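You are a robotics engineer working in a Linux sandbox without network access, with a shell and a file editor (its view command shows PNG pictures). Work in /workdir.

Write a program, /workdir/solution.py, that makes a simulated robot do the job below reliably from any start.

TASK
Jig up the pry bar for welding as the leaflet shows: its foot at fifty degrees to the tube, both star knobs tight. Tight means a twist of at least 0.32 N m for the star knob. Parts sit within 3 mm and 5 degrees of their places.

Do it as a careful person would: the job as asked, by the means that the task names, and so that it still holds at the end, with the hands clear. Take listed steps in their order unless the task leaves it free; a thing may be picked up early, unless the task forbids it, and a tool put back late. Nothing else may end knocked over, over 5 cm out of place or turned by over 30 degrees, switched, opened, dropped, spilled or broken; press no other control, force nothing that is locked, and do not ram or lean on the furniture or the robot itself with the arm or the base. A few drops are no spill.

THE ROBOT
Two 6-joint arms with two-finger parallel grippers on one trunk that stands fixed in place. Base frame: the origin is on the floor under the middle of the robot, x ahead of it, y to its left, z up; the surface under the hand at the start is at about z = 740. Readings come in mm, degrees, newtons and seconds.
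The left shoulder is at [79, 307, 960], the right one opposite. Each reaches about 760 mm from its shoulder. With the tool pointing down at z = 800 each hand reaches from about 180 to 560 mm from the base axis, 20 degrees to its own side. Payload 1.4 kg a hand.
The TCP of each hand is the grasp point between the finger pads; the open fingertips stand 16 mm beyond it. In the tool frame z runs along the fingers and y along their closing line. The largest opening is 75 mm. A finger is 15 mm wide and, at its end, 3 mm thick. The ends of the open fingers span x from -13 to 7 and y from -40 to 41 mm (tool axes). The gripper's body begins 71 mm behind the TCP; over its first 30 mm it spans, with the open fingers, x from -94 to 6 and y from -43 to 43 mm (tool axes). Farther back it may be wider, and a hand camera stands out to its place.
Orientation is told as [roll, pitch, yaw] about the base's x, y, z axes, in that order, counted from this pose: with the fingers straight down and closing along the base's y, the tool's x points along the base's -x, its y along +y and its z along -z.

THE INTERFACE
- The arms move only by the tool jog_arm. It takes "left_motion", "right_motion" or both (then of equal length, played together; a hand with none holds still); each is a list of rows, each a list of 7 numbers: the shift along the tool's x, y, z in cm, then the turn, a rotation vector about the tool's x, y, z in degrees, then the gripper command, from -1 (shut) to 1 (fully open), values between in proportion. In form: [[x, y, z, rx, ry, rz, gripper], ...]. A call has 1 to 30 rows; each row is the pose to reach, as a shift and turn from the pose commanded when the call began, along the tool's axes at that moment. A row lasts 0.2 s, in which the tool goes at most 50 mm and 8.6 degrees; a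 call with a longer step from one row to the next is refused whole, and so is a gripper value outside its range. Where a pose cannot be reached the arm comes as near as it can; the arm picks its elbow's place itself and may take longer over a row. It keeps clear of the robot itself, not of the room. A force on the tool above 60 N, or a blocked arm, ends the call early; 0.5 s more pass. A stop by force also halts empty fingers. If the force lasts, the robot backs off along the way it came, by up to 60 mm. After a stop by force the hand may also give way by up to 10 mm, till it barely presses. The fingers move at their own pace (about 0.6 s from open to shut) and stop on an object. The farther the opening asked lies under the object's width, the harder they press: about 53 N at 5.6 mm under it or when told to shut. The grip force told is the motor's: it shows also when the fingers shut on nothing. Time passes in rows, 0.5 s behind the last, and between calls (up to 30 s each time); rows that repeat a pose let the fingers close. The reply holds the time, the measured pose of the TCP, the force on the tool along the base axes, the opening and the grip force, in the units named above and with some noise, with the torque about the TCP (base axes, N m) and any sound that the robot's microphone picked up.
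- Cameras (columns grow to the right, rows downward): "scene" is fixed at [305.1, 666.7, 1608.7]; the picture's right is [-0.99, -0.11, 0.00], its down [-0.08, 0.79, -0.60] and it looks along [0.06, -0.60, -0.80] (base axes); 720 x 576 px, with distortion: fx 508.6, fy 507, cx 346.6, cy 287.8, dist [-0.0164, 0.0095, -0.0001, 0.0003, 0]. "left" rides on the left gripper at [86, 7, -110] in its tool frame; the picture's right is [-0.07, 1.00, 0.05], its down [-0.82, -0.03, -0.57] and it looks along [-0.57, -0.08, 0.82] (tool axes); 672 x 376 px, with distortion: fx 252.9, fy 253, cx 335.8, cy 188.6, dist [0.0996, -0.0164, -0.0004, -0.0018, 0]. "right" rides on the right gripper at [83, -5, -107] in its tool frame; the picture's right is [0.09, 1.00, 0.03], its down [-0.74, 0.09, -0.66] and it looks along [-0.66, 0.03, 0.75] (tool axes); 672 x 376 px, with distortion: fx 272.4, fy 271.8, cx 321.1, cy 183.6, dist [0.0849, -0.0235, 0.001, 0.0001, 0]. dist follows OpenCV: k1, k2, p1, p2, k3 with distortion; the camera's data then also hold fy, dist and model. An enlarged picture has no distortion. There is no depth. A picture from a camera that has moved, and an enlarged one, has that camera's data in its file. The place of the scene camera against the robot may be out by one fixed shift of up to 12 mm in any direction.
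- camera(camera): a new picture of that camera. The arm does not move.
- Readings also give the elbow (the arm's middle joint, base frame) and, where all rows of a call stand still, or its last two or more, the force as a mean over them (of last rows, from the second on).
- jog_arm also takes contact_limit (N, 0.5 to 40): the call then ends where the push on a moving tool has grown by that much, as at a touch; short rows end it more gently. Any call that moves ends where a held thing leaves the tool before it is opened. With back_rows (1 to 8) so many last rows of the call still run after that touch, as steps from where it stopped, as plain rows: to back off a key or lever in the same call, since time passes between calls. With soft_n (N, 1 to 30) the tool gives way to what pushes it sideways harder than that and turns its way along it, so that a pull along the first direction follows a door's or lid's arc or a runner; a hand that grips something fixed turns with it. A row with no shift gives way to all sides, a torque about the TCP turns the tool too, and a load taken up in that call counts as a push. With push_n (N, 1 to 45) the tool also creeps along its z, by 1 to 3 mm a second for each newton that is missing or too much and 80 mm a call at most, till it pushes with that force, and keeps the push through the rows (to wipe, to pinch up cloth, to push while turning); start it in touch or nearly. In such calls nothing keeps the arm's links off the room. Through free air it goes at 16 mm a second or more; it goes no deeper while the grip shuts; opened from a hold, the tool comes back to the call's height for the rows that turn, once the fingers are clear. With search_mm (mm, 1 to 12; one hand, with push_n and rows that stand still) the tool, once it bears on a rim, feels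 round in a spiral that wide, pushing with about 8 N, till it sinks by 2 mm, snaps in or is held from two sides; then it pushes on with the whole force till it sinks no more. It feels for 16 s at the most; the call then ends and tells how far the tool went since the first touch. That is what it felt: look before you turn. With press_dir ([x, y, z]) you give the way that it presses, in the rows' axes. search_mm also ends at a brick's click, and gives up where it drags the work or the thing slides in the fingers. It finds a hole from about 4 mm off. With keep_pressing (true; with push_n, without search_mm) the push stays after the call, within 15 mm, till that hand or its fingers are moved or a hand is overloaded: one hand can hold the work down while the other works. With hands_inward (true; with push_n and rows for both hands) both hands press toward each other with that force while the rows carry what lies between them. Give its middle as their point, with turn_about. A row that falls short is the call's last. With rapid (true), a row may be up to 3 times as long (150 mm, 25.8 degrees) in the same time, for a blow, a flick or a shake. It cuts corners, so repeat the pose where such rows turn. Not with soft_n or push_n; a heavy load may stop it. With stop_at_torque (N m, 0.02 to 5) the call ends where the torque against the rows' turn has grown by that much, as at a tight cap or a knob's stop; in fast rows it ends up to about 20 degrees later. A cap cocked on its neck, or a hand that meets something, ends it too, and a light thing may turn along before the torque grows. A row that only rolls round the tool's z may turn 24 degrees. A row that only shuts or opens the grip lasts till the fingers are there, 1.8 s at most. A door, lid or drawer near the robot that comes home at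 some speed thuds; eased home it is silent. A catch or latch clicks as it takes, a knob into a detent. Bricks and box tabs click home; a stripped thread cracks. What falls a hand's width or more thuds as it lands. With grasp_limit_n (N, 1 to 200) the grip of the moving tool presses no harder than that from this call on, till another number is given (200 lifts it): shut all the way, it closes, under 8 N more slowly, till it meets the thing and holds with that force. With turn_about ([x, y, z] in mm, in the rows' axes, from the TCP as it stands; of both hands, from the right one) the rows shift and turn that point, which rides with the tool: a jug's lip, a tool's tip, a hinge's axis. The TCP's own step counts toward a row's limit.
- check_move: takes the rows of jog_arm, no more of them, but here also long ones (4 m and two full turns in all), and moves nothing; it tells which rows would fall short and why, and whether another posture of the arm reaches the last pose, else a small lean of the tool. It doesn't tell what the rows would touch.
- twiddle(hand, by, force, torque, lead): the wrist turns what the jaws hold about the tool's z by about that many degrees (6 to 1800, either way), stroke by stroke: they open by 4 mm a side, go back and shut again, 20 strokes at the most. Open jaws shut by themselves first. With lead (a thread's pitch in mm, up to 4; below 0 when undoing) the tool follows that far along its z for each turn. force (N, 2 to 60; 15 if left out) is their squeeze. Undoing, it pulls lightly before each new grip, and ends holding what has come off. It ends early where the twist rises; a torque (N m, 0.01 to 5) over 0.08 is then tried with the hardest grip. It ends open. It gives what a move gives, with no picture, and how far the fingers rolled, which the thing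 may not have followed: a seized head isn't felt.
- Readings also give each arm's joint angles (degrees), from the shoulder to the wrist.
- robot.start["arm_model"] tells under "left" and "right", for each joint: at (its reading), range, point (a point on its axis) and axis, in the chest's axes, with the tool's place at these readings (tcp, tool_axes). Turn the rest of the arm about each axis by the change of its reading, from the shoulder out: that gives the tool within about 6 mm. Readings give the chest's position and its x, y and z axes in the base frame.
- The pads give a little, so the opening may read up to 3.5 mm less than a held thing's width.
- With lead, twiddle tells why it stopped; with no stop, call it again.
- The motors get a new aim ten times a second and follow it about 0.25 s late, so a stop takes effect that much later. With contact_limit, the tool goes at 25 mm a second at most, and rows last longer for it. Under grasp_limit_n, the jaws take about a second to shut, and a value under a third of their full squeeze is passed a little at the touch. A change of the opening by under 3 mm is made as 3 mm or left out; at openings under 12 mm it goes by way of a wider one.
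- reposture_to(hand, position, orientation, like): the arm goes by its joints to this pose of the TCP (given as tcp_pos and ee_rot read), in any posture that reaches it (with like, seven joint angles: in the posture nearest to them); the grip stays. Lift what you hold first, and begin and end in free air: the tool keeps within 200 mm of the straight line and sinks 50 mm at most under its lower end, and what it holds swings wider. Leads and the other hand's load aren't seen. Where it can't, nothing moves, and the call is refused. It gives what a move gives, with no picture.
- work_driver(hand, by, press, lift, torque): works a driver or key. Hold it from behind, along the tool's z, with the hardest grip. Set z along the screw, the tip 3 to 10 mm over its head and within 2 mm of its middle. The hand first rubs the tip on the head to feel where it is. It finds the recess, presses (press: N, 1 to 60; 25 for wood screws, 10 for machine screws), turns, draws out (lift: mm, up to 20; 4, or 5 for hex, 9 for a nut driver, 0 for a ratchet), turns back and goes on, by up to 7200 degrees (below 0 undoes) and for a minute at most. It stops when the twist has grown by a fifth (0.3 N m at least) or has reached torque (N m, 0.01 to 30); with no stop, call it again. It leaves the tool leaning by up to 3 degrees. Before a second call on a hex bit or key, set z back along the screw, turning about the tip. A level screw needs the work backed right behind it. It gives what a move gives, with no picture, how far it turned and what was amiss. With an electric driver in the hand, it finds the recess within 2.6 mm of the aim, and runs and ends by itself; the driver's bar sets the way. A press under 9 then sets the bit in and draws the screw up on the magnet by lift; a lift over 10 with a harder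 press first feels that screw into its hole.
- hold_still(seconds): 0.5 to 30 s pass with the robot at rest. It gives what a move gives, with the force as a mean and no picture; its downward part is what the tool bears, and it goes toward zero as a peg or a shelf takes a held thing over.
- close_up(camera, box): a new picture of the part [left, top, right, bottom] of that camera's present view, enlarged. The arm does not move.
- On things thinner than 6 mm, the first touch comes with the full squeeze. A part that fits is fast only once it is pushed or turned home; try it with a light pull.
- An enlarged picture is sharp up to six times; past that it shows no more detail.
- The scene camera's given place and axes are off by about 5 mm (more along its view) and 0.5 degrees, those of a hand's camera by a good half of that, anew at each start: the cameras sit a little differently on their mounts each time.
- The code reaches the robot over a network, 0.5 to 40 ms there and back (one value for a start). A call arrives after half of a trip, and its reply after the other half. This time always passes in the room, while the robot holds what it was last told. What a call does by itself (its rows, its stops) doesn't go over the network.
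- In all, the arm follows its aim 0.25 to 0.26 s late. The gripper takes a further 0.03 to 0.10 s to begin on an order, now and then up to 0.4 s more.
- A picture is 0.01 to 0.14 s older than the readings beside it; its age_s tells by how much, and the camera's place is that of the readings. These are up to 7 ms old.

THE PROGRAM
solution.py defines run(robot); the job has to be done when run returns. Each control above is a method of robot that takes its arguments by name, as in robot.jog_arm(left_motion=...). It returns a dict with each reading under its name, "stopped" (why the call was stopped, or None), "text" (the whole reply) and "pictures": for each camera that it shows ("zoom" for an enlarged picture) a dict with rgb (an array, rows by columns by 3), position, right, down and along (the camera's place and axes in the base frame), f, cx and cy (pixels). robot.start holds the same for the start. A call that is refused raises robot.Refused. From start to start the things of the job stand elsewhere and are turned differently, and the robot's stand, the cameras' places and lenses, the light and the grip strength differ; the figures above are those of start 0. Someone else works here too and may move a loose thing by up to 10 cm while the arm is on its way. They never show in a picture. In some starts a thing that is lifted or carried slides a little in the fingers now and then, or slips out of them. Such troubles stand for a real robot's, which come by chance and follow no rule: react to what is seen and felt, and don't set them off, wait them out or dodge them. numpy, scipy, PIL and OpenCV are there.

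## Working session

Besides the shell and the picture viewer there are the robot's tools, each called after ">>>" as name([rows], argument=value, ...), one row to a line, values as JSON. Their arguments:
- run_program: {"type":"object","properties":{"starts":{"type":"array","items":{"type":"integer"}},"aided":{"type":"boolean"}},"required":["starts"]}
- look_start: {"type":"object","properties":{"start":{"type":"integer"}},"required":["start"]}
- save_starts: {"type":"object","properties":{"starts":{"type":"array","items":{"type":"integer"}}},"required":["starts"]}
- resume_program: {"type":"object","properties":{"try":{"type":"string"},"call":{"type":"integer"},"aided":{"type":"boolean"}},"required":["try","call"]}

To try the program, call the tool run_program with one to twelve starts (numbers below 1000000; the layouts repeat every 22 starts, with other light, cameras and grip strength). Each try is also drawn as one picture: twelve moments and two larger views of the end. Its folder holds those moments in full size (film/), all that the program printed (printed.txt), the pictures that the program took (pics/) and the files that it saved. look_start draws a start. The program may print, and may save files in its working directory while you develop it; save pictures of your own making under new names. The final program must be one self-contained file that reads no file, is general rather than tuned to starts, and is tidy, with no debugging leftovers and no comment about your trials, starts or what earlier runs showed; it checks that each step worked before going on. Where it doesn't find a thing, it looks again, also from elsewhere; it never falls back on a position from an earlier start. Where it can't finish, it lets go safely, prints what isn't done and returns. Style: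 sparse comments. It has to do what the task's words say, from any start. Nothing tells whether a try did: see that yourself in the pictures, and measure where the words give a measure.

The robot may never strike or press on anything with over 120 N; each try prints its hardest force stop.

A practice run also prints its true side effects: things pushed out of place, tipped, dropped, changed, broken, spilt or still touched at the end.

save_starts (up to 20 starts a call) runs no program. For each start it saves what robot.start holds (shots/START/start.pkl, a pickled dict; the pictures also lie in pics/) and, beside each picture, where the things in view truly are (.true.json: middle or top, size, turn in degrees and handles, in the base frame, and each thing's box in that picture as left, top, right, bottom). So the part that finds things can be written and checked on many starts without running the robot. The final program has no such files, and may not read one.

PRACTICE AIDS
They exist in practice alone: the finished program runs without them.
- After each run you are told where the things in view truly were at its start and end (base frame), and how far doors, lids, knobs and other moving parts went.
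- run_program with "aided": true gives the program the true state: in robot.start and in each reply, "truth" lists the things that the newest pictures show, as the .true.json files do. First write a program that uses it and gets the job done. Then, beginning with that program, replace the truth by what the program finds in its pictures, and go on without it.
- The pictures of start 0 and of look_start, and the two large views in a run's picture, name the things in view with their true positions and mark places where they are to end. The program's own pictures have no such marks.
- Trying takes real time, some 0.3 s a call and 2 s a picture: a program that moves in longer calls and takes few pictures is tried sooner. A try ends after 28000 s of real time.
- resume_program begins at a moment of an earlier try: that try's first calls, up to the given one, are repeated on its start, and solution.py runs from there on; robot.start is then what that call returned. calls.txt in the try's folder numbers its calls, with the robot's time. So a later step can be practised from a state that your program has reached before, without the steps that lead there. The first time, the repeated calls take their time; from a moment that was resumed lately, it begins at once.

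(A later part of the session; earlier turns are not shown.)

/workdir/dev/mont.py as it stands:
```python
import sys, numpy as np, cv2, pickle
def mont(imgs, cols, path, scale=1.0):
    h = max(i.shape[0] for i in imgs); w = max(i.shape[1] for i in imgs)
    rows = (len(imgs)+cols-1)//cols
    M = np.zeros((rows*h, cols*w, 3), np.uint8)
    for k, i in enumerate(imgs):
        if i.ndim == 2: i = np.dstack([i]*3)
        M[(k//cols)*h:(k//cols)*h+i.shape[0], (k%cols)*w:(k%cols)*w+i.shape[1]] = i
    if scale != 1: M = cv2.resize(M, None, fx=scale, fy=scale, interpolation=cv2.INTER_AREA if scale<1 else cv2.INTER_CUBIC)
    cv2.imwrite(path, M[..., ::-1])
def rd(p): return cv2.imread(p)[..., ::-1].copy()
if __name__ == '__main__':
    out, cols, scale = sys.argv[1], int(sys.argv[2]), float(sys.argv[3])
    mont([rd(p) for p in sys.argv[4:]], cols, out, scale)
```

View /workdir/pics/ortho.png

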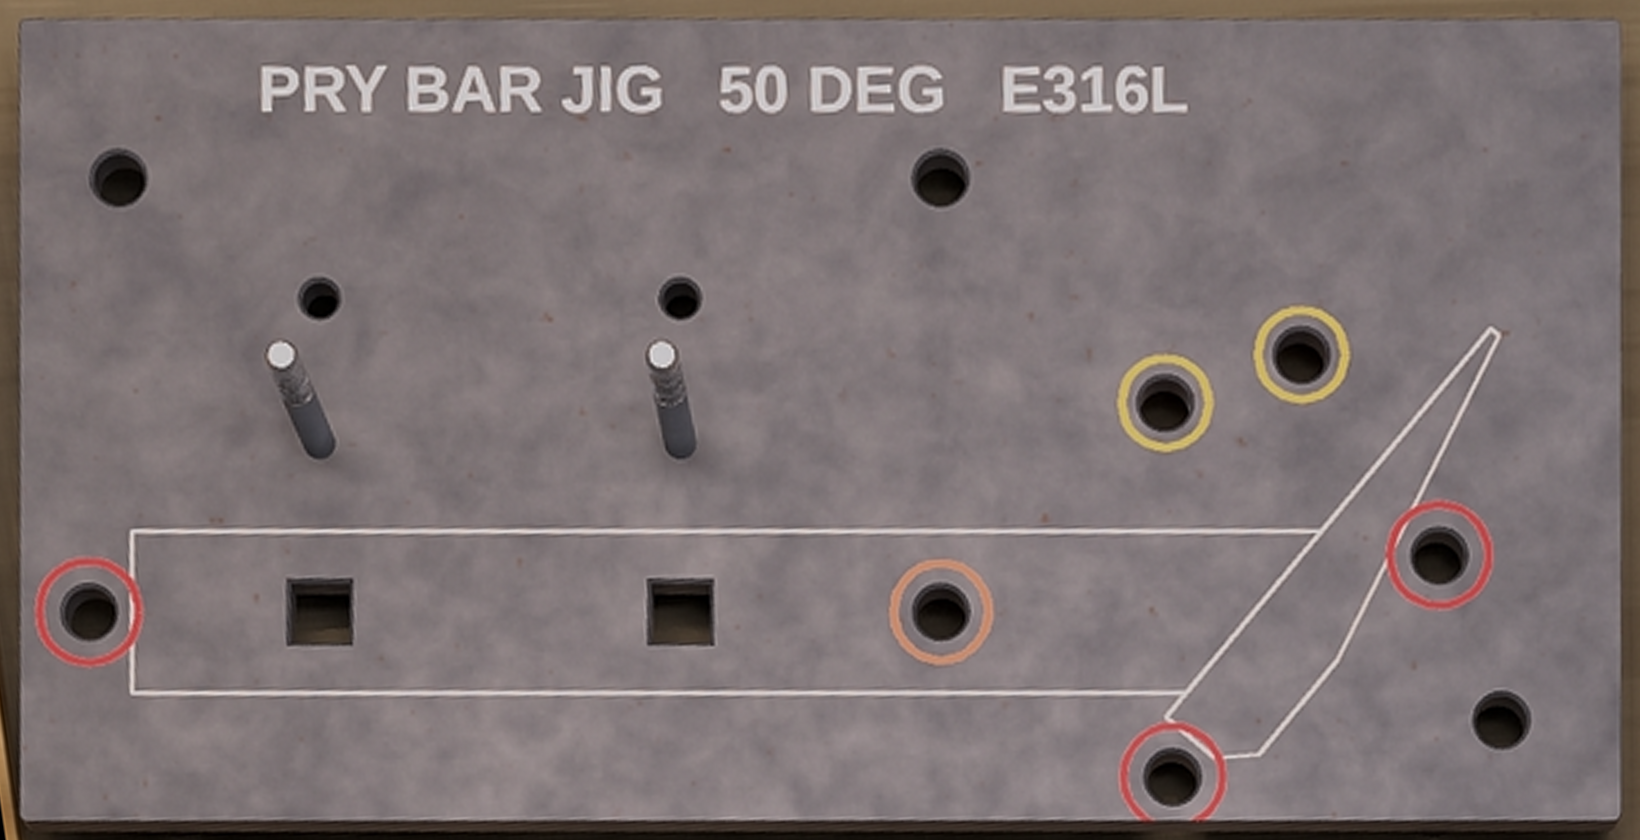

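```bash
cd /workdir && mkdir -p src && cat > src/a_geom.py <<'EOF'
import itertools

import cv2
import numpy as np
from scipy import ndimage
from scipy.spatial import ConvexHull, cKDTree
from scipy.spatial.transform import Rotation

X, Y, Z = np.eye(3)


# ---------------------------------------------------------------- geometry

def unit(v):
    v = np.asarray(v, float)
    return v / np.maximum(np.linalg.norm(v, axis=-1, keepdims=True), 1e-12)


def norm(v):
    return np.linalg.norm(v, axis=-1)


def rot(vector_deg):
    return Rotation.from_rotvec(np.asarray(vector_deg, float), degrees=True).as_matrix()


def rotvec(matrix):
    return Rotation.from_matrix(matrix[..., :3, :3]).as_rotvec(degrees=True)


def pose(p=(0, 0, 0), R=np.eye(3)):
    p, R = np.asarray(p, float), np.asarray(R, float)
    T = np.zeros(np.broadcast_shapes(p.shape[:-1], R.shape[:-2]) + (4, 4))
    T[..., :3, :3], T[..., :3, 3], T[..., 3, 3] = R, p, 1
    return T


def inv(T):
    Rt = np.swapaxes(T[..., :3, :3], -1, -2)
    return pose(-(Rt @ T[..., :3, 3:])[..., 0], Rt)


def apply(T, points):
    points = np.asarray(points, float)
    if T.ndim == 2:
        return points @ T[:3, :3].T + T[:3, 3]
    return points @ np.swapaxes(T[..., :3, :3], -1, -2) + T[..., None, :3, 3]


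def shifted(T, shift):
    return pose(T[..., :3, 3] + shift, T[..., :3, :3])


def turned(T, vector_deg, about):
    return pose(about) @ pose(R=rot(vector_deg)) @ pose(-np.asarray(about, float)) @ T


def spin(angle):
    return pose(R=rot(np.multiply.outer(angle, Z)))


def blend(A, B, t):
    t = np.asarray(t, float)[..., None]
    return pose(A[:3, 3] + t * (B[:3, 3] - A[:3, 3]), A[:3, :3] @ rot(t * rotvec(inv(A) @ B)))


def gap(A, B):
    """Distance and angle between two poses."""
    return norm(A[..., :3, 3] - B[..., :3, 3]), norm(rotvec(inv(A) @ B))


def angle_between(a, b):
    return np.degrees(np.arccos(np.clip((unit(a) * unit(b)).sum(-1), -1, 1)))


def align(a, b):
    """Shortest turn, as a rotation vector, that takes direction a to b."""
    axis = np.cross(a, b)
    if norm(axis) < 1e-9:
        axis = np.cross(a, X if abs(unit(a)[0]) < 0.9 else Y)
    return unit(axis) * angle_between(a, b)


def heading(v):
    return np.degrees(np.arctan2(v[..., 1], v[..., 0]))


def wrap(angle, period=360.0):
    return (angle + period / 2) % period - period / 2


def circle(radius, count=24, centre=(0, 0)):
    a = np.arange(count) * 2 * np.pi / count
    return np.c_[np.cos(a), np.sin(a)] * np.reshape(radius, (-1, 1)) + centre


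def at_height(xy, z=0.0):
    xy = np.asarray(xy, float)
    return np.concatenate([xy, np.full(xy.shape[:-1] + (1,), float(z))], -1)


# -------------------------------------------------------------- kinematics

SHOULDER, UPPER_ARM, FOREARM, FOREARM_BEND, WRIST = 20.0, 264.0, 252.24, 13.76, 74.0
TOOL = np.array([44.0, 0.0, 166.3])
LOW = np.array([-148.0, -88, 2, -88, -88, -118])
HIGH = np.array([148.0, 118, 175, 88, 88, 118])


def link_frames(base, q):
    """Frames of the six joints and the tool for joint angles in this file's convention."""
    q = np.asarray(q, float)
    bend = np.radians(FOREARM_BEND)
    chain = [(base, Z), (SHOULDER * X, Y), (UPPER_ARM * Z, Y),
             (FOREARM * np.array([-np.sin(bend), 0, np.cos(bend)]), Y), (WRIST * Z, X), (0 * Z, Z)]
    T, frames = np.eye(4), []
    for i, (offset, axis) in enumerate(chain):
        T = T @ pose(offset, rot(q[..., i, None] * axis))
        frames.append(T)
    return frames + [T @ pose(TOOL)]


def forward(base, q):
    return link_frames(base, q)[-1]


def inverse(base, T):
    """Joint angles for tool poses, and their least distance from a joint's end in degrees."""
    R = T[..., :3, :3]
    w = T[..., :3, 3] - R @ TOOL - base
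    pan = np.arctan2(w[..., 1], w[..., 0])
    out = np.stack([np.cos(pan), np.sin(pan), 0 * pan], -1)
    side = np.cross(Z, out)
    pitch = np.arctan2((R[..., 2] * out).sum(-1), R[..., 2, 2]) % (2 * np.pi)
    swing = -np.arcsin(np.clip((R[..., 2] * side).sum(-1), -1, 1))
    roll = np.arctan2((R[..., 0] * side).sum(-1), (R[..., 1] * side).sum(-1))
    r = norm(w[..., :2]) - SHOULDER - WRIST * np.sin(pitch)
    h = w[..., 2] - WRIST * np.cos(pitch)
    cosine = (r * r + h * h - UPPER_ARM ** 2 - FOREARM ** 2) / (2 * UPPER_ARM * FOREARM)
    fold = np.arccos(np.clip(cosine, -1, 1))
    lift = np.arctan2(r, h) - np.arctan2(FOREARM * np.sin(fold), UPPER_ARM + FOREARM * np.cos(fold))
    elbow = fold + np.radians(FOREARM_BEND)
    q = np.degrees(np.stack([pan, lift, elbow, pitch - lift - elbow, swing, roll], -1))
    spare = UPPER_ARM + FOREARM - np.hypot(r, h)
    return q, np.minimum(np.minimum(q - LOW, HIGH - q).min(-1), spare / 2)
EOF
cat > dev/rec.py <<'EOF'
import pickle, time, os, numpy as np, cv2
class Rec:
    """Wraps the robot and appends every call with its reply to rec.pkl (pictures as png)."""
    def __init__(s, robot):
        s._r=robot; s.start=robot.start; s.Refused=robot.Refused; s._f=open('rec.pkl','wb'); s.n=0; s.real=0
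        s._put('start',{},robot.start)
    def _put(s,name,kw,r):
        if isinstance(r,dict):
            r=dict(r); r['pictures']={k:dict(p,rgb=cv2.imencode('.png',p['rgb'])[1]) for k,p in r.get('pictures',{}).items()}
        pickle.dump((name,kw,r),s._f); s._f.flush()
    def __getattr__(s,name):
        fn=getattr(s._r,name)
        def call(**kw):
            s.n+=1; t=time.time()
            try: r=fn(**kw)
            except s.Refused as e:
                s._put(name,kw,'REFUSED '+str(e)); raise
            s.real+=time.time()-t
            s._put(name,kw,r); s.last=r; return r
        return call
def load(d, decode=True):
    out=[]
    with open(os.path.join(d,'rec.pkl'),'rb') as f:
        while True:
            try: name,kw,r=pickle.load(f)
            except (EOFError,pickle.UnpicklingError): break
            if decode and isinstance(r,dict):
                for p in r['pictures'].values(): p['rgb']=cv2.imdecode(p['rgb'],1)
            out.append((name,kw,r))
    return out
def rdir(n):
    import glob
    return glob.glob('/workdir/runs/%03d_*'%int(n))[0]
EOF
python3 - <<'EOF'
exec(open('src/a_geom.py').read())
import pickle
from scipy.optimize import least_squares
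D=[]
def conv(side,j):
    j=np.delete(np.array(j,float),2); s=1 if side=='right' else -1
    return np.array([s*j[0],j[1],j[2],j[3],s*(j[4]-90),s*j[5]])
for i in range(32):
    if i==19: continue
    s=pickle.load(open(f'shots/{i}/start.pkl','rb'))
    for side in('left','right'):
        m=s['arm_model'][side]; q=conv(side,m['at'])
        T=forward(np.array([60,300 if side=='left' else -300,0.]),q)
        Tm=pose(m['tcp'],np.array(m['tool_axes']).T)
        Rr=Rotation.from_euler('xyz',s[side+'_ee_rot'],degrees=True).as_matrix()@np.diag([-1,1,-1.])
        p=s['pictures'][side]; C=inv(pose(s[side+'_tcp_pos'],Rr))@pose(p['position'],np.c_[p['right'],p['down'],p['along']])
        if i<6: print(side,np.round((inv(T)@Tm)[:3,3],1),np.round(rotvec(inv(T)@Tm),2), np.round(rotvec(Rr.T@T[:3,:3]),2), np.abs(inverse(np.array([60,300 if side=='left' else -300,0.]),T)[0]-q).max().round(4), C[:3,3].round(0), C[:3,2].round(2))
        D.append(np.r_[C[:3,3],C[:3,2]])
D=np.array(D);print(D.min(0).round(2),D.max(0).round(2))
T=forward(np.array([60,300,960.]),conv('left',[20.8, 40.4, 0.0, 68.9, 74.6, 117.4, 55.0])); print(T[:3,3], Rotation.from_matrix(T[:3,:3]@np.diag([-1,1,-1.])).as_euler('xyz',degrees=True))
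EOF
```

```text
left [ 0.  0. -0.] [-0. -0. -0.] [ 0.04 -0.02 -0.04] 0.0 [  87.    6. -111.] [-0.57 -0.08  0.82]
right [0. 0. 0.] [-0. -0.  0.] [-0.04 -0.02 -0.01] 0.0 [  82.   -5. -108.] [-0.66  0.04  0.75]
left [0.1 0.  0. ] [ 0.    0.01 -0.01] [-0.03  0.02  0.01] 0.0 [  86.    6. -109.] [-0.54 -0.07  0.84]
right [-0.1  0.  -0.1] [-0.   -0.01  0.  ] [-0.04 -0.02 -0.  ] 0.0 [  82.   -5. -108.] [-0.62  0.01  0.78]
left [ 0. -0. -0.] [-0.   -0.01 -0.  ] [0.02 0.04 0.01] 0.0 [  82.   12. -112.] [-0.63 -0.04  0.77]
right [ 0.  0. -0.] [ 0.01 -0.   -0.01] [-0.04  0.04 -0.02] 0.0 [  83.  -13. -107.] [-0.58  0.03  0.82]
left [ 0. -0.  0.] [0.01 0.01 0.  ] [-0.01  0.04 -0.04] 0.0 [  81.    6. -111.] [-0.57 -0.12  0.81]
right [ 0. -0. -0.] [ 0. -0. -0.] [ 0.04 -0.01  0.02] 0.0 [  78.  -13. -106.] [-0.6   0.02  0.8 ]
left [-0.  0. -0.] [ 0.   -0.    0.01] [ 0.01 -0.   -0.01] 0.0 [  81.    8. -111.] [-0.62 -0.04  0.78]
right [ 0.  0. -0.] [ 0.   -0.    0.01] [0.02 0.02 0.02] 0.0 [  88.   -2. -112.] [-0.59  0.05  0.81]
left [-0. -0.  0.] [ 0.   -0.    0.01] [-0.05 -0.04 -0.02] 0.0 [  79.    4. -106.] [-0.64 -0.03  0.77]
right [-0. -0.  0.] [-0.    0.   -0.01] [ 0.01 -0.01  0.06] 0.0 [  88.   -2. -112.] [-0.64  0.1   0.76]
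[  74.73  -13.2  -112.48   -0.68   -0.13    0.73] [  89.63   13.37 -106.03   -0.54    0.13    0.84]
[450.47604963 199.30871958 900.73236584] [ 19.80975332 -19.69959848  29.7758507 ]
```

```bash
cd /workdir && cat > dev/basic.py <<'EOF'
exec(open('/workdir/src/a_geom.py').read())
def conv(side,j):
    j=np.delete(np.array(j,float),2); s=1 if side=='right' else -1
    return np.array([s*j[0],j[1],j[2],j[3],s*(j[4]-90),s*j[5]])
def readT(r,side): return pose(r[side+'_tcp_pos'],Rotation.from_euler('xyz',r[side+'_ee_rot'],degrees=True).as_matrix()@np.diag([-1,1,-1.]))
BASE={'left':np.array([60,300,960.]),'right':np.array([60,-300,960.])}
class A:
    def __init__(s,robot,side):
        s.r=robot; s.side=side; s.base=BASE[side]; s.cmd=readT(robot.start,side); s.g=1; s.last=robot.start
    def rows(s,Ts,**kw):
        for i in range(0,len(Ts),30):
            D=inv(s.cmd)@Ts[i:i+30]
            rows=np.c_[D[:,:3,3]/10,rotvec(D),np.full(len(D),s.g)].tolist()
            s.last=s.r.jog_arm(**{s.side+'_motion':rows},**kw); s.cmd=Ts[i:i+30][-1]
        return s.last
    def go(s,T,hold=1):
        q0=inverse(s.base,s.cmd)[0]; q1=inverse(s.base,T)[0]
        for n in range(1,200):
            Ts=forward(s.base,q0+np.linspace(0,1,n+1)[:,None]*(q1-q0)); d,a=gap(Ts[:-1],Ts[1:])
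            if d.max()<45 and a.max()<8: break
        return s.rows(np.concatenate([Ts[1:]]+[Ts[-1:]]*hold))
def proj(p,P):
    c=(np.asarray(P)-p['position'])@np.c_[p['right'],p['down'],p['along']]
    return c[...,:2]/c[...,2:]*p['f']+[p['cx'],p['cy']]
DOWN=np.diag([-1,1,-1.])
EOF
cat > solution.py <<'EOF'
import sys; sys.path.insert(0,'/workdir/dev')
from basic import *
from rec import Rec
def run(robot):
    robot=Rec(robot); rng=np.random.default_rng(1)
    pl=[t for t in robot.start['truth'] if t['name']=='jig plate'][0]; z0=pl['foot_top_z'][0]; c=np.array(pl['centre'][:2]+[z0+20])
    sc=robot.start['pictures']['scene']
    for side in ('left','right'):
        a=A(robot,side); home=a.cmd.copy(); p=robot.start['pictures'][side]
        C=inv(a.cmd)@pose(p['position'],np.c_[p['right'],p['down'],p['along']])
        n=0
        while n<30:
            R=rot(np.r_[rng.uniform(-45,45,2),0])@rot([0,0,rng.uniform(-130,130)])@DOWN
            T=pose(c+[rng.uniform(-200,40),rng.uniform(-220,220),rng.uniform(130,260)],R)
            if inverse(a.base,T)[1]<6 or angle_between(R[:,2],-Z)>48: continue
            if angle_between((T@C)[:3,:3]@[0,-.25,1],c-(T@C)[:3,3])>18: continue
            n+=1; a.g=[1,1,1,0,-1,-.5][n%6] if n<=12 else 1
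            r=a.go(T,2)
            if r['stopped']: print(r['stopped'])
            robot.close_up(camera=side,box=[0,0,672,376])
            u=proj(sc,apply(T,[-10,0,-90])); d=norm(T[:3,3]-sc['position']); h=165*sc['f']/d
            try: robot.close_up(camera='scene',box=[max(0,u[0]-h*1.25),max(0,u[1]-h),min(720,u[0]+h*1.25),min(576,u[1]+h)])
            except robot.Refused as e: print(e)
        a.go(pose([250,450 if side=='left' else -450,980],DOWN))
EOF
```

```text
(no output)
```

>>> run_program(starts=[0,9,13], aided=true)

```text
start 0: the program ran to its end; ended at 201 s after 182 calls; force stops 0; side effects: none; picture: runs/006_start0/film.png
truly, at the start (base frame, mm): jig plate middle [490.0, 9.0, 779.0], turned 76.0 degrees; stop pin middle [278.0, -227.0, 766.0], turned 38.0 degrees; stop pin middle [255.0, -164.0, 761.0], turned 89.0 degrees; stop pin middle [352.0, -348.0, 766.0], turned -167.0 degrees; tube saddle middle [217.0, -204.0, 759.0], turned -104.0 degrees; clamp strap middle [459.0, -308.0, 775.0], turned -95.0 degrees; tube saddle middle [436.0, -245.0, 764.0], turned 85.0 degrees; clamp strap middle [454.0, -368.0, 775.0], turned -95.0 degrees; copper chill block middle [510.0, -251.0, 758.0], turned -118.0 degrees; angle block middle [189.0, -394.0, 759.0], turned -65.0 degrees; handle tube middle [562.0, 425.0, 775.0], turned 173.0 degrees; steel sleeve middle [521.0, 291.0, 769.0], turned -20.0 degrees; forged bar foot middle [484.0, 381.0, 773.0], turned 160.0 degrees; star knob middle [568.0, 313.0, 763.0], turned 143.0 degrees; star knob middle [658.0, 273.0, 763.0], turned -41.0 degrees; jig parts board middle [389.0, -302.0, 765.0], turned -95.0 degrees
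truly, at the end (base frame, mm): jig plate middle [490.0, 9.0, 779.0], turned 76.0 degrees; stop pin middle [278.0, -227.0, 766.0], turned 38.0 degrees; stop pin middle [255.0, -164.0, 761.0], turned 89.0 degrees; stop pin middle [352.0, -348.0, 766.0], turned -167.0 degrees; tube saddle middle [217.0, -204.0, 759.0], turned -104.0 degrees; clamp strap middle [459.0, -308.0, 775.0], turned -95.0 degrees; tube saddle middle [436.0, -245.0, 764.0], turned 85.0 degrees; clamp strap middle [454.0, -368.0, 775.0], turned -95.0 degrees; copper chill block middle [510.0, -251.0, 758.0], turned -118.0 degrees; angle block middle [189.0, -394.0, 759.0], turned -65.0 degrees; handle tube middle [562.0, 425.0, 775.0], turned 173.0 degrees; steel sleeve middle [521.0, 291.0, 769.0], turned -20.0 degrees; forged bar foot middle [484.0, 381.0, 773.0], turned 160.0 degrees; star knob middle [568.0, 313.0, 763.0], turned 143.0 degrees; star knob middle [658.0, 273.0, 763.0], turned -41.0 degrees; jig parts board middle [389.0, -302.0, 765.0], turned -95.0 degrees

start 9: the program ran to its end; ended at 200 s after 182 calls; force stops 0; side effects: none; picture: runs/006_start9/film.png
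truly, at the start (base frame, mm): jig plate middle [517.0, 119.0, 771.0], turned -89.0 degrees; stop pin middle [424.0, -126.0, 752.0], turned 26.0 degrees; stop pin middle [483.0, -119.0, 752.0], turned 115.0 degrees; stop pin middle [524.0, -125.0, 752.0], turned -140.0 degrees; tube saddle middle [469.0, -192.0, 755.0], turned 95.0 degrees; clamp strap middle [608.0, -282.0, 752.0], turned -27.0 degrees; tube saddle middle [556.0, -185.0, 755.0], turned -79.0 degrees; clamp strap middle [565.0, -324.0, 767.0], turned -176.0 degrees; copper chill block middle [633.0, -178.0, 749.0], turned -72.0 degrees; angle block middle [348.0, -311.0, 748.0], turned 95.0 degrees; handle tube middle [518.0, 531.0, 765.0], turned 167.0 degrees; steel sleeve middle [582.0, 395.0, 759.0], turned 96.0 degrees; forged bar foot middle [429.0, 397.0, 764.0], turned -3.0 degrees; star knob middle [564.0, 431.0, 753.0], turned 37.0 degrees; star knob middle [648.0, 435.0, 753.0], turned -87.0 degrees; bar parts board middle [522.0, 452.0, 743.0], turned -98.0 degrees
truly, at the end (base frame, mm): jig plate middle [517.0, 119.0, 771.0], turned -89.0 degrees; stop pin middle [424.0, -126.0, 752.0], turned 26.0 degrees; stop pin middle [483.0, -119.0, 752.0], turned 115.0 degrees; stop pin middle [524.0, -125.0, 752.0], turned -140.0 degrees; tube saddle middle [469.0, -192.0, 755.0], turned 95.0 degrees; clamp strap middle [608.0, -282.0, 752.0], turned -27.0 degrees; tube saddle middle [556.0, -185.0, 755.0], turned -79.0 degrees; clamp strap middle [565.0, -324.0, 767.0], turned -176.0 degrees; copper chill block middle [633.0, -178.0, 749.0], turned -72.0 degrees; angle block middle [348.0, -311.0, 748.0], turned 95.0 degrees; handle tube middle [518.0, 531.0, 765.0], turned 167.0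 degrees; steel sleeve middle [582.0, 395.0, 759.0], turned 96.0 degrees; forged bar foot middle [429.0, 397.0, 764.0], turned -3.0 degrees; star knob middle [564.0, 431.0, 753.0], turned 37.0 degrees; star knob middle [648.0, 435.0, 753.0], turned -87.0 degrees; bar parts board middle [522.0, 452.0, 743.0], turned -98.0 degrees

start 13: the program ran to its end; ended at 185 s after 182 calls; force stops 0; side effects: none; picture: runs/006_start13/film.png
truly, at the start (base frame, mm): jig plate middle [497.0, 126.0, 783.0], turned -77.0 degrees; stop pin middle [414.0, -140.0, 769.0], turned -176.0 degrees; stop pin middle [701.0, -190.0, 764.0], turned 168.0 degrees; stop pin middle [547.0, -87.0, 752.0], turned 159.0 degrees; tube saddle middle [491.0, -146.0, 767.0], turned 176.0 degrees; clamp strap middle [605.0, -212.0, 778.0], turned -91.0 degrees; tube saddle middle [577.0, -149.0, 767.0], turned 89.0 degrees; clamp strap middle [667.0, -318.0, 753.0], turned 5.0 degrees; copper chill block middle [654.0, -150.0, 761.0], turned 73.0 degrees; angle block middle [491.0, -258.0, 766.0], turned -91.0 degrees; handle tube middle [431.0, 498.0, 772.0], turned 31.0 degrees; steel sleeve middle [482.0, 391.0, 771.0], turned 43.0 degrees; forged bar foot middle [329.0, 373.0, 776.0], turned 179.0 degrees; star knob middle [464.0, 456.0, 765.0], turned 102.0 degrees; star knob middle [541.0, 446.0, 765.0], turned 73.0 degrees; jig parts board middle [533.0, -210.0, 768.0], turned -91.0 degrees
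truly, at the end (base frame, mm): jig plate middle [497.0, 126.0, 783.0], turned -77.0 degrees; stop pin middle [414.0, -140.0, 769.0], turned -176.0 degrees; stop pin middle [701.0, -190.0, 764.0], turned 168.0 degrees; stop pin middle [547.0, -87.0, 752.0], turned 159.0 degrees; tube saddle middle [491.0, -146.0, 767.0], turned 176.0 degrees; clamp strap middle [605.0, -212.0, 778.0], turned -91.0 degrees; tube saddle middle [577.0, -149.0, 767.0], turned 89.0 degrees; clamp strap middle [667.0, -318.0, 753.0], turned 5.0 degrees; copper chill block middle [654.0, -150.0, 761.0], turned 73.0 degrees; angle block middle [491.0, -258.0, 766.0], turned -91.0 degrees; handle tube middle [431.0, 498.0, 772.0], turned 31.0 degrees; steel sleeve middle [482.0, 391.0, 771.0], turned 43.0 degrees; forged bar foot middle [329.0, 373.0, 776.0], turned 179.0 degrees; star knob middle [464.0, 456.0, 765.0], turned 102.0 degrees; star knob middle [541.0, 446.0, 765.0], turned 73.0 degrees; bar parts board middle [421.0, 457.0, 755.0], turned -83.0 degrees
```

```bash
cd /workdir; ls runs; for d in $(ls -d runs/* | tail -3); do stat -c '%y' $d/solution.py $d/rec.pkl; done
```

```text
001_start0
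004_start1
005_start0
006_start0
006_start13
006_start9
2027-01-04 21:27:47.427602783 +0000
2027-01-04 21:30:58.573699941 +0000
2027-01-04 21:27:47.615369047 +0000
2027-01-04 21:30:47.188910891 +0000
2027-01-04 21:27:44.381102664 +0000
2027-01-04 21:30:54.516911200 +0000
```

```bash
cd /workdir && python3 - <<'EOF'
import sys; sys.path.insert(0,'dev')
from mont import *; from rec import *
L=load('runs/006_start9')
sc=[r['pictures']['zoom']['rgb'] for n,k,r in L if n=='close_up' and k['camera']=='scene']
h=[r['pictures']['zoom']['rgb'] for n,k,r in L if n=='close_up' and k['camera']!='scene']
mont([s[:,70:650] for s in sc[:8]],4,'pics/m1.png',0.75); mont(h[:6],3,'pics/m2.png',0.85)
EOF
```

```text
(no output)
```

View /workdir/pics/m1.png

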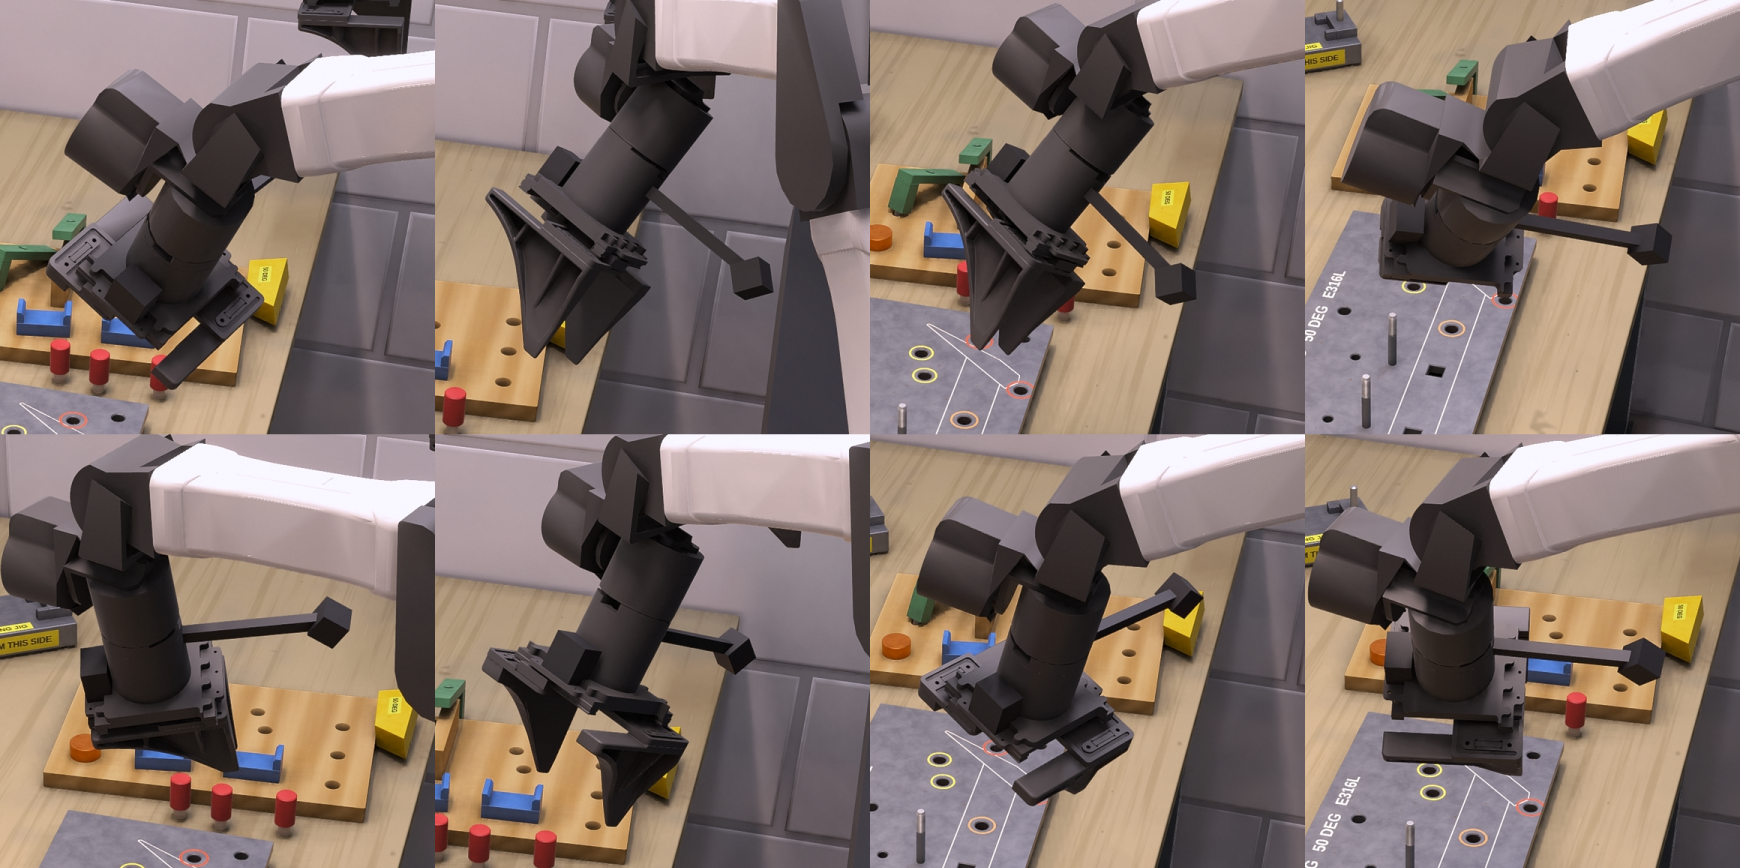

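View /workdir/pics/m2.png

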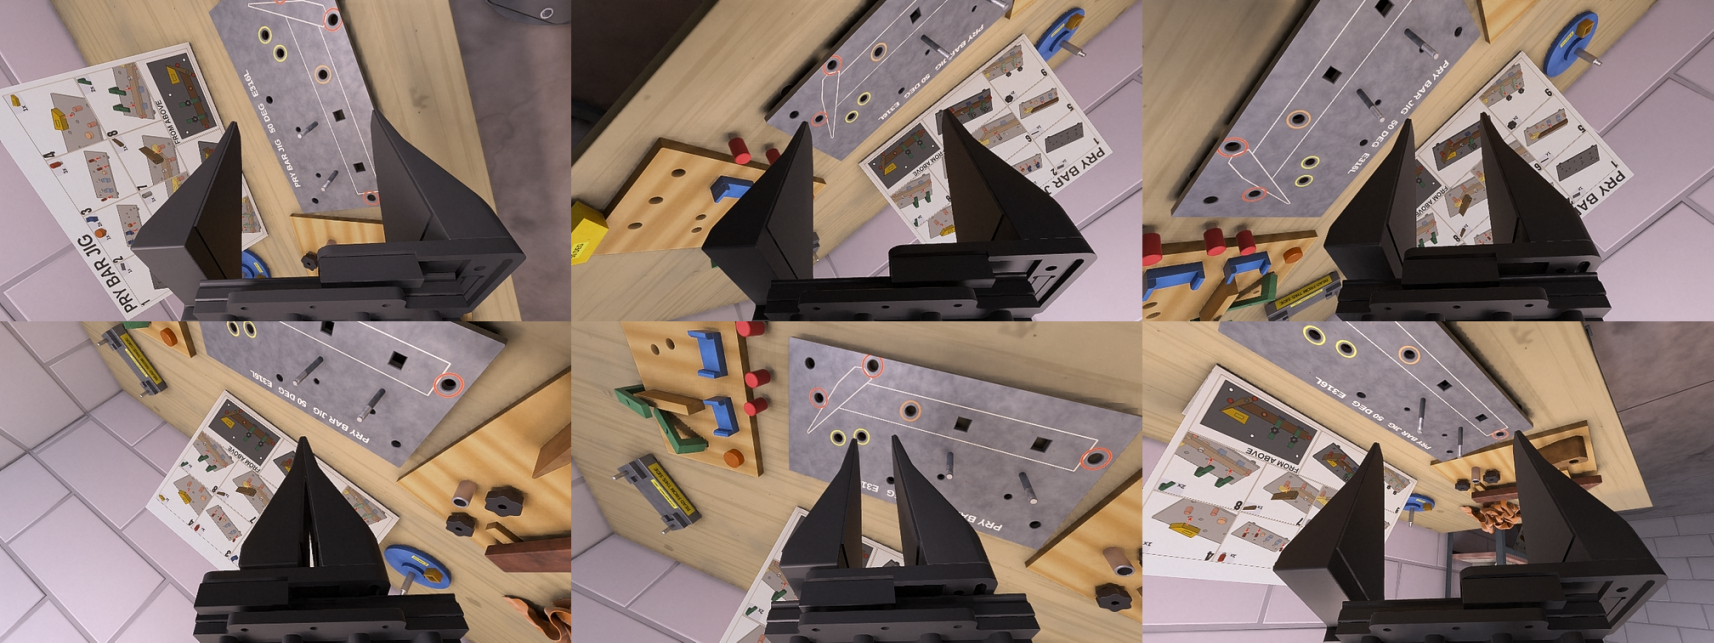

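```bash
cd /workdir && cat > dev/v0.py <<'EOF'
import sys; sys.path.insert(0,'/workdir/dev')
from basic import *
from rec import load
from mont import mont
RINGS=[((-182.6,-48),12.3),((88,-89),12.3),((154.7,-33.7),12.3),((30,-48),11.7),((86,4),11),((120,16),11)]
HOLES=[c for c,r in RINGS]+[(-175,60),(30,60),(170,-75),(-125,30),(-35,30),(-125,-48),(-35,-48)]
FOOT=[(86.6,-74.4),(167.6,22.6),(169.7,21.0),(129.6,-59.7),(109.8,-83.6),(98.5,-84.4)]
def along(poly,step,closed=True):
    poly=np.asarray(poly,float); P=[];D=[]
    for a,b in zip(poly,np.roll(poly,-1,0)) if closed else zip(poly[:-1],poly[1:]):
        n=max(1,round(norm(b-a)/step)); t=(np.arange(n)+.5)/n
        P.append(a+t[:,None]*(b-a)); D.append(np.tile(unit(b-a),(n,1)))
    return np.concatenate(P),np.concatenate(D)
def marks():
    out=[]
    for c,r in RINGS: out.append((*along(circle(r/np.cos(np.pi/20),20,c),10),2.0))
    out.append((*along([(124,-28),(-172,-28),(-172,-68),(91,-68)],5,False),1.2))
    out.append((*along(FOOT,5),1.2))
    out.append((*along([(-200,-100),(200,-100),(200,100),(-200,100)],8),0))
    for c in HOLES[6:9]: out.append((*along(circle(7.4,12,c),10),0))
    for c in HOLES[9:11]: out.append((*along(circle(5.4,12,c),10),0))
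    for c in HOLES[11:]: out.append((*along(np.array([(-1,-1),(1,-1),(1,1),(-1,1)])*8.3+c,5),0))
    return at_height(np.concatenate([o[0] for o in out])),at_height(np.concatenate([o[1] for o in out])),np.concatenate([np.full(len(o[0]),o[2]) for o in out]),np.concatenate([np.full(len(o[0]),i) for i,o in enumerate(out)])
MP,MD,MW,MI=marks()
class View:
    def __init__(s,p):
        s.T=pose(p['position'],Rotation.from_matrix(np.c_[p['right'],p['down'],p['along']]).as_matrix()); s.f=p['f']; s.c=np.array([p['cx'],p['cy']]); s.rgb=p['rgb']; s.b={}
    def project(s,P):
        c=(P-s.T[:3,3])@s.T[:3,:3]; return c[...,:2]/np.maximum(c[...,2:],1)*s.f+s.c
    def inside(s,u,m=2): return (u>=m).all(-1)&(u<np.array(s.rgb.shape[1::-1])-m).all(-1)
    def sample(s,u,sig):
        if sig not in s.b: s.b[sig]=cv2.GaussianBlur(s.rgb.astype(np.float32),(0,0),sig)
        return cv2.remap(s.b[sig],u.astype(np.float32),None,cv2.INTER_LINEAR,borderMode=cv2.BORDER_REPLICATE)
def search(v,P,D,W,reach):
    u=v.project(P); t=unit(v.project(P+D)-u); n=np.c_[-t[:,1],t[:,0]]
    sig=0.7 if reach<=6 else 1.0
    w=np.abs(((v.project(P+np.cross(Z,D)*W[:,None])-u)*n).sum(1)); w=np.where(W>0,np.maximum(w/2,1.2),0)
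    s=np.arange(-reach,reach+.01,.5)
    def g(o):
        q=u[:,None]+(s+o[:,None])[...,None]*n[:,None]
        return v.sample(q+.5*n[:,None],sig)-v.sample(q-.5*n[:,None],sig)
    a,b=g(-w),g(w)
    r=np.where(W[:,None]>0,1.7*np.sqrt(np.maximum(a[...,0],0)*np.maximum(-b[...,0],0)),norm(a))
    pk=np.zeros_like(r,bool); pk[:,1:-1]=(r[:,1:-1]>=r[:,:-2])&(r[:,1:-1]>r[:,2:])
    st=r**2/(r**2+25)
    k=np.clip((pk*st*np.exp(-(s/reach)**2)).argmax(1),1,len(s)-2); i=np.arange(len(P))
    d=s[k]+.25*(r[i,k-1]-r[i,k+1])/np.minimum(r[i,k-1]-2*r[i,k]+r[i,k+1],-1e-6)*pk[i,k]
    return u,n,d,st[i,k]*pk[i,k]*v.inside(u)
def fit(v,T,sc,reaches=(16,10,6,4,3,2),use=None):
    for reach in reaches:
        P=apply(T,MP*sc); u,n,d,w=search(v,P,MD@T[:3,:3].T,MW*sc,reach)
        w0=w.copy()
        if use is not None: w=w*use
        c=T[:3,3]; G=np.stack([((v.project(P+.01*e)-u)*n).sum(1)/.01 for e in np.eye(3)],1)
        J=np.c_[G,np.cross(P-c,G)*np.pi/180]; x=np.zeros(6)
        for k in (1,.6,.4,.3):
            e=d-J@x; ww=w/(1+(e/(k*reach*.6))**2)**2
            H=J.T@(J*ww[:,None]); x=np.linalg.solve(H+np.diag([.01]*3+[.1]*3),J.T@(ww*d))
        T=shifted(turned(T,x[3:],c),x[:3])
    e=d-J@x
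    return T,(w*(np.abs(e)<1))[MW>0].sum(),H,(u+n*d[:,None],n,w0*(np.abs(e)<1.5))
def grab(v,T,sc,tcp):
    R=v.rgb[...,0].astype(np.float32); ridge=cv2.morphologyEx(cv2.GaussianBlur(R,(0,0),.7),cv2.MORPH_TOPHAT,np.ones((7,7)))>20
    L=np.log(cv2.GaussianBlur(v.rgb.max(2).astype(np.float32),(0,0),1.5)+10); dark=cv2.morphologyEx(L,cv2.MORPH_BLACKHAT,np.ones((25,25)))>.7
    def soft(m):
        a=np.exp(-cv2.distanceTransform((~m).astype(np.uint8),cv2.DIST_L2,3)/4); return a-cv2.blur(a,(41,41))
    rng=np.random.default_rng(0); N=12000
    Ts=shifted(turned(T,rng.normal(0,3.2,(N,3)),tcp),rng.normal(0,5,(N,3))); S=0
    for m,P in ((soft(ridge),MP[MW>0][::4]),(soft(dark),at_height(HOLES))):
        S=S+cv2.remap(m,v.project(apply(Ts,P*sc)).astype(np.float32),None,cv2.INTER_NEAREST).mean(1)
    return max((fit(v,Ts[i],sc) for i in np.argsort(-S)[:6]),key=lambda r:r[1])
if __name__=='__main__':
  import pickle
  for d in sys.argv[1:]:
    L=load(d); pl=[t for t in L[0][2]['truth'] if t['name']=='jig plate'][0]; sc=pl['size'][0]/400
    TP=pose(pl['centre'][:2]+[pl['foot_top_z'][0]+22*sc],rot([0,0,pl['yaw']])); out=[]
    for n,k,r in L:
        if n=='jog_arm': last=r
        if n=='close_up' and k['camera']!='scene':
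            side=k['camera']; v=View(r['pictures']['zoom']); Tt=readT(last,side)
            T,score,H,obs=grab(v,TP,sc,Tt[:3,3]); E=inv(Tt)@TP@inv(T)@Tt
            out.append(dict(side=side,Tt=Tt,cam=v.T,T=T,score=score,H=H,obs=obs,f=v.f,c=v.c,F=last[side+'_force'],M=last[side+'_ft_torque']))
            if len(out)%6==0: print(side,int(score),E[:3,3].round(1),rotvec(E).round(1),inverse(BASE[side],Tt)[0].round())
    print(sorted(int(o['score']) for o in out)[:10])
    pickle.dump((TP,sc,out),open(d+'/cal.pkl','wb'))
EOF
time python3 dev/v0.py runs/006_start*
```

```text
left 210 [ 1.5 -2.2  1. ] [ 2.2 -1.9 -2.2] [-23.  21.  92.  46.  27. -37.]
left 238 [-2.6 -3.5 -0.2] [-2.7 -2.4 -3. ] [-19.  36.  64.  61.  11.  59.]
left 261 [-0.  -2.2  4.9] [-0.4 -3.7 -2.7] [-18.  42.  67.  63.  15.  19.]
left 209 [-2.9 -4.9 -0.3] [-1.7 -3.  -3.6] [-28.  41.  56.  59.   0.  40.]
left 187 [ -2.7 -10.    0.5] [-0.2 -3.1 -4.7] [-45.  43.  58.  59. -22.  12.]
right 217 [14.3  3.8  1.6] [-2.   2.6 -0.6] [ 37. -12. 111.  55.  -1. -56.]
right 240 [ 6.1 -5.2  1.2] [ 1.5  3.  -1.3] [38. 34. 61. 74. 10. 12.]
right 217 [-4.6  0.1  2.7] [ 2.5 -1.2  1.1] [ 14.  27. 106.  32. -37.  94.]
right 275 [10.9  3.4  2.4] [-2.   3.  -0.8] [ 25.   6. 102.  40.   4. -52.]
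right 198 [8.6 5.9 3.6] [-2.3  1.8 -2. ] [ 46.   6. 105.  47.  27. -76.]
[121, 140, 142, 144, 172, 177, 178, 183, 187, 197]
left 278 [-2.7  5.3  6.1] [0.1 0.9 1.6] [-19.  37.  62.  79.  20. -34.]
left 274 [-2.4  2.8  9.3] [0.5 0.8 1.8] [-50.  33.  85.  73. -29. -11.]
left 247 [-1.1  5.1  8.3] [-0.5  1.1  2. ] [-31.  16. 105.  53.  -9. -71.]
left 275 [-2.2  5.2  5.3] [0.3 0.7 1.6] [ -9.  26.  75.  76.  33. -32.]
left 222 [ 2.6 -1.8  7. ] [ 0.6 -0.2  1.6] [ -0. -18. 123.  33.  18.  61.]
right 237 [15.9  2.5  9.6] [-2.6  2.2 -1.9] [ 53.   7.  91.  55.   6. -42.]
right 184 [-1.3 -8.2  3.8] [ 1.3  2.1 -0.2] [ 18.  35.  72.  56. -24.  46.]
right 230 [14.2 -5.9 11.6] [-1.3  3.  -2.3] [ 48.  31.  80.  44.  14. -13.]
right 274 [14.3 -1.8  4.3] [-2.4  1.2  0.1] [ 27.  32.  83.  43. -29. -50.]
right 279 [12.5  1.9  6.5] [-2.8  0.8 -0.4] [ 28.  27.  81.  53. -20. -62.]
[92, 102, 130, 140, 149, 150, 170, 171, 171, 180]
left 188 [-8.3  3.4 12.4] [-2.1 -1.8  1.2] [-44.  22.  84.  68. -23. -97.]
left 188 [ 2.9 -4.4  9.9] [ 2.1  2.2 -0.8] [-5. 38. 63. 63. 15. 73.]
left 176 [ 5.5 -3.7 10.7] [1.2 2.4 1.1] [-43.  -8. 124.  46. -22.  66.]
left 261 [-6.5  4.   7. ] [-2.8  1.7 -1.5] [-10.  30.  70.  75.  33. -33.]
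left 275 [ 5.  -1.8 11.1] [ 0.4  2.9 -0.2] [ -3. -21. 128.  37.   1.  28.]
right 187 [ -7.5 -14.3  12.9] [ 4.5 -2.5  1. ] [ 29.  -4. 134.  17. -14.  81.]
right 256 [ -0.4 -21.3  11.8] [ 5.5 -0.2  1.5] [ 37.  28.  93.  19. -19.  57.]
right 160 [-10.7  -4.2  14.8] [ 2.8 -4.7  2.6] [ 20.  37.  79.  35. -33. 107.]
right 269 [10.9  1.9  7.9] [-1.5  4.6 -1.7] [ 54.  31.  74.  57.  30. -67.]
right 192 [ -1.  -14.3  14.5] [ 4.2 -2.9 -1.7] [53. 56. 45. 57. 26. 81.]
[91, 93, 98, 109, 135, 154, 155, 160, 160, 166]
real	0m30.120s
user	0m27.877s
sys	0m0.935s
```

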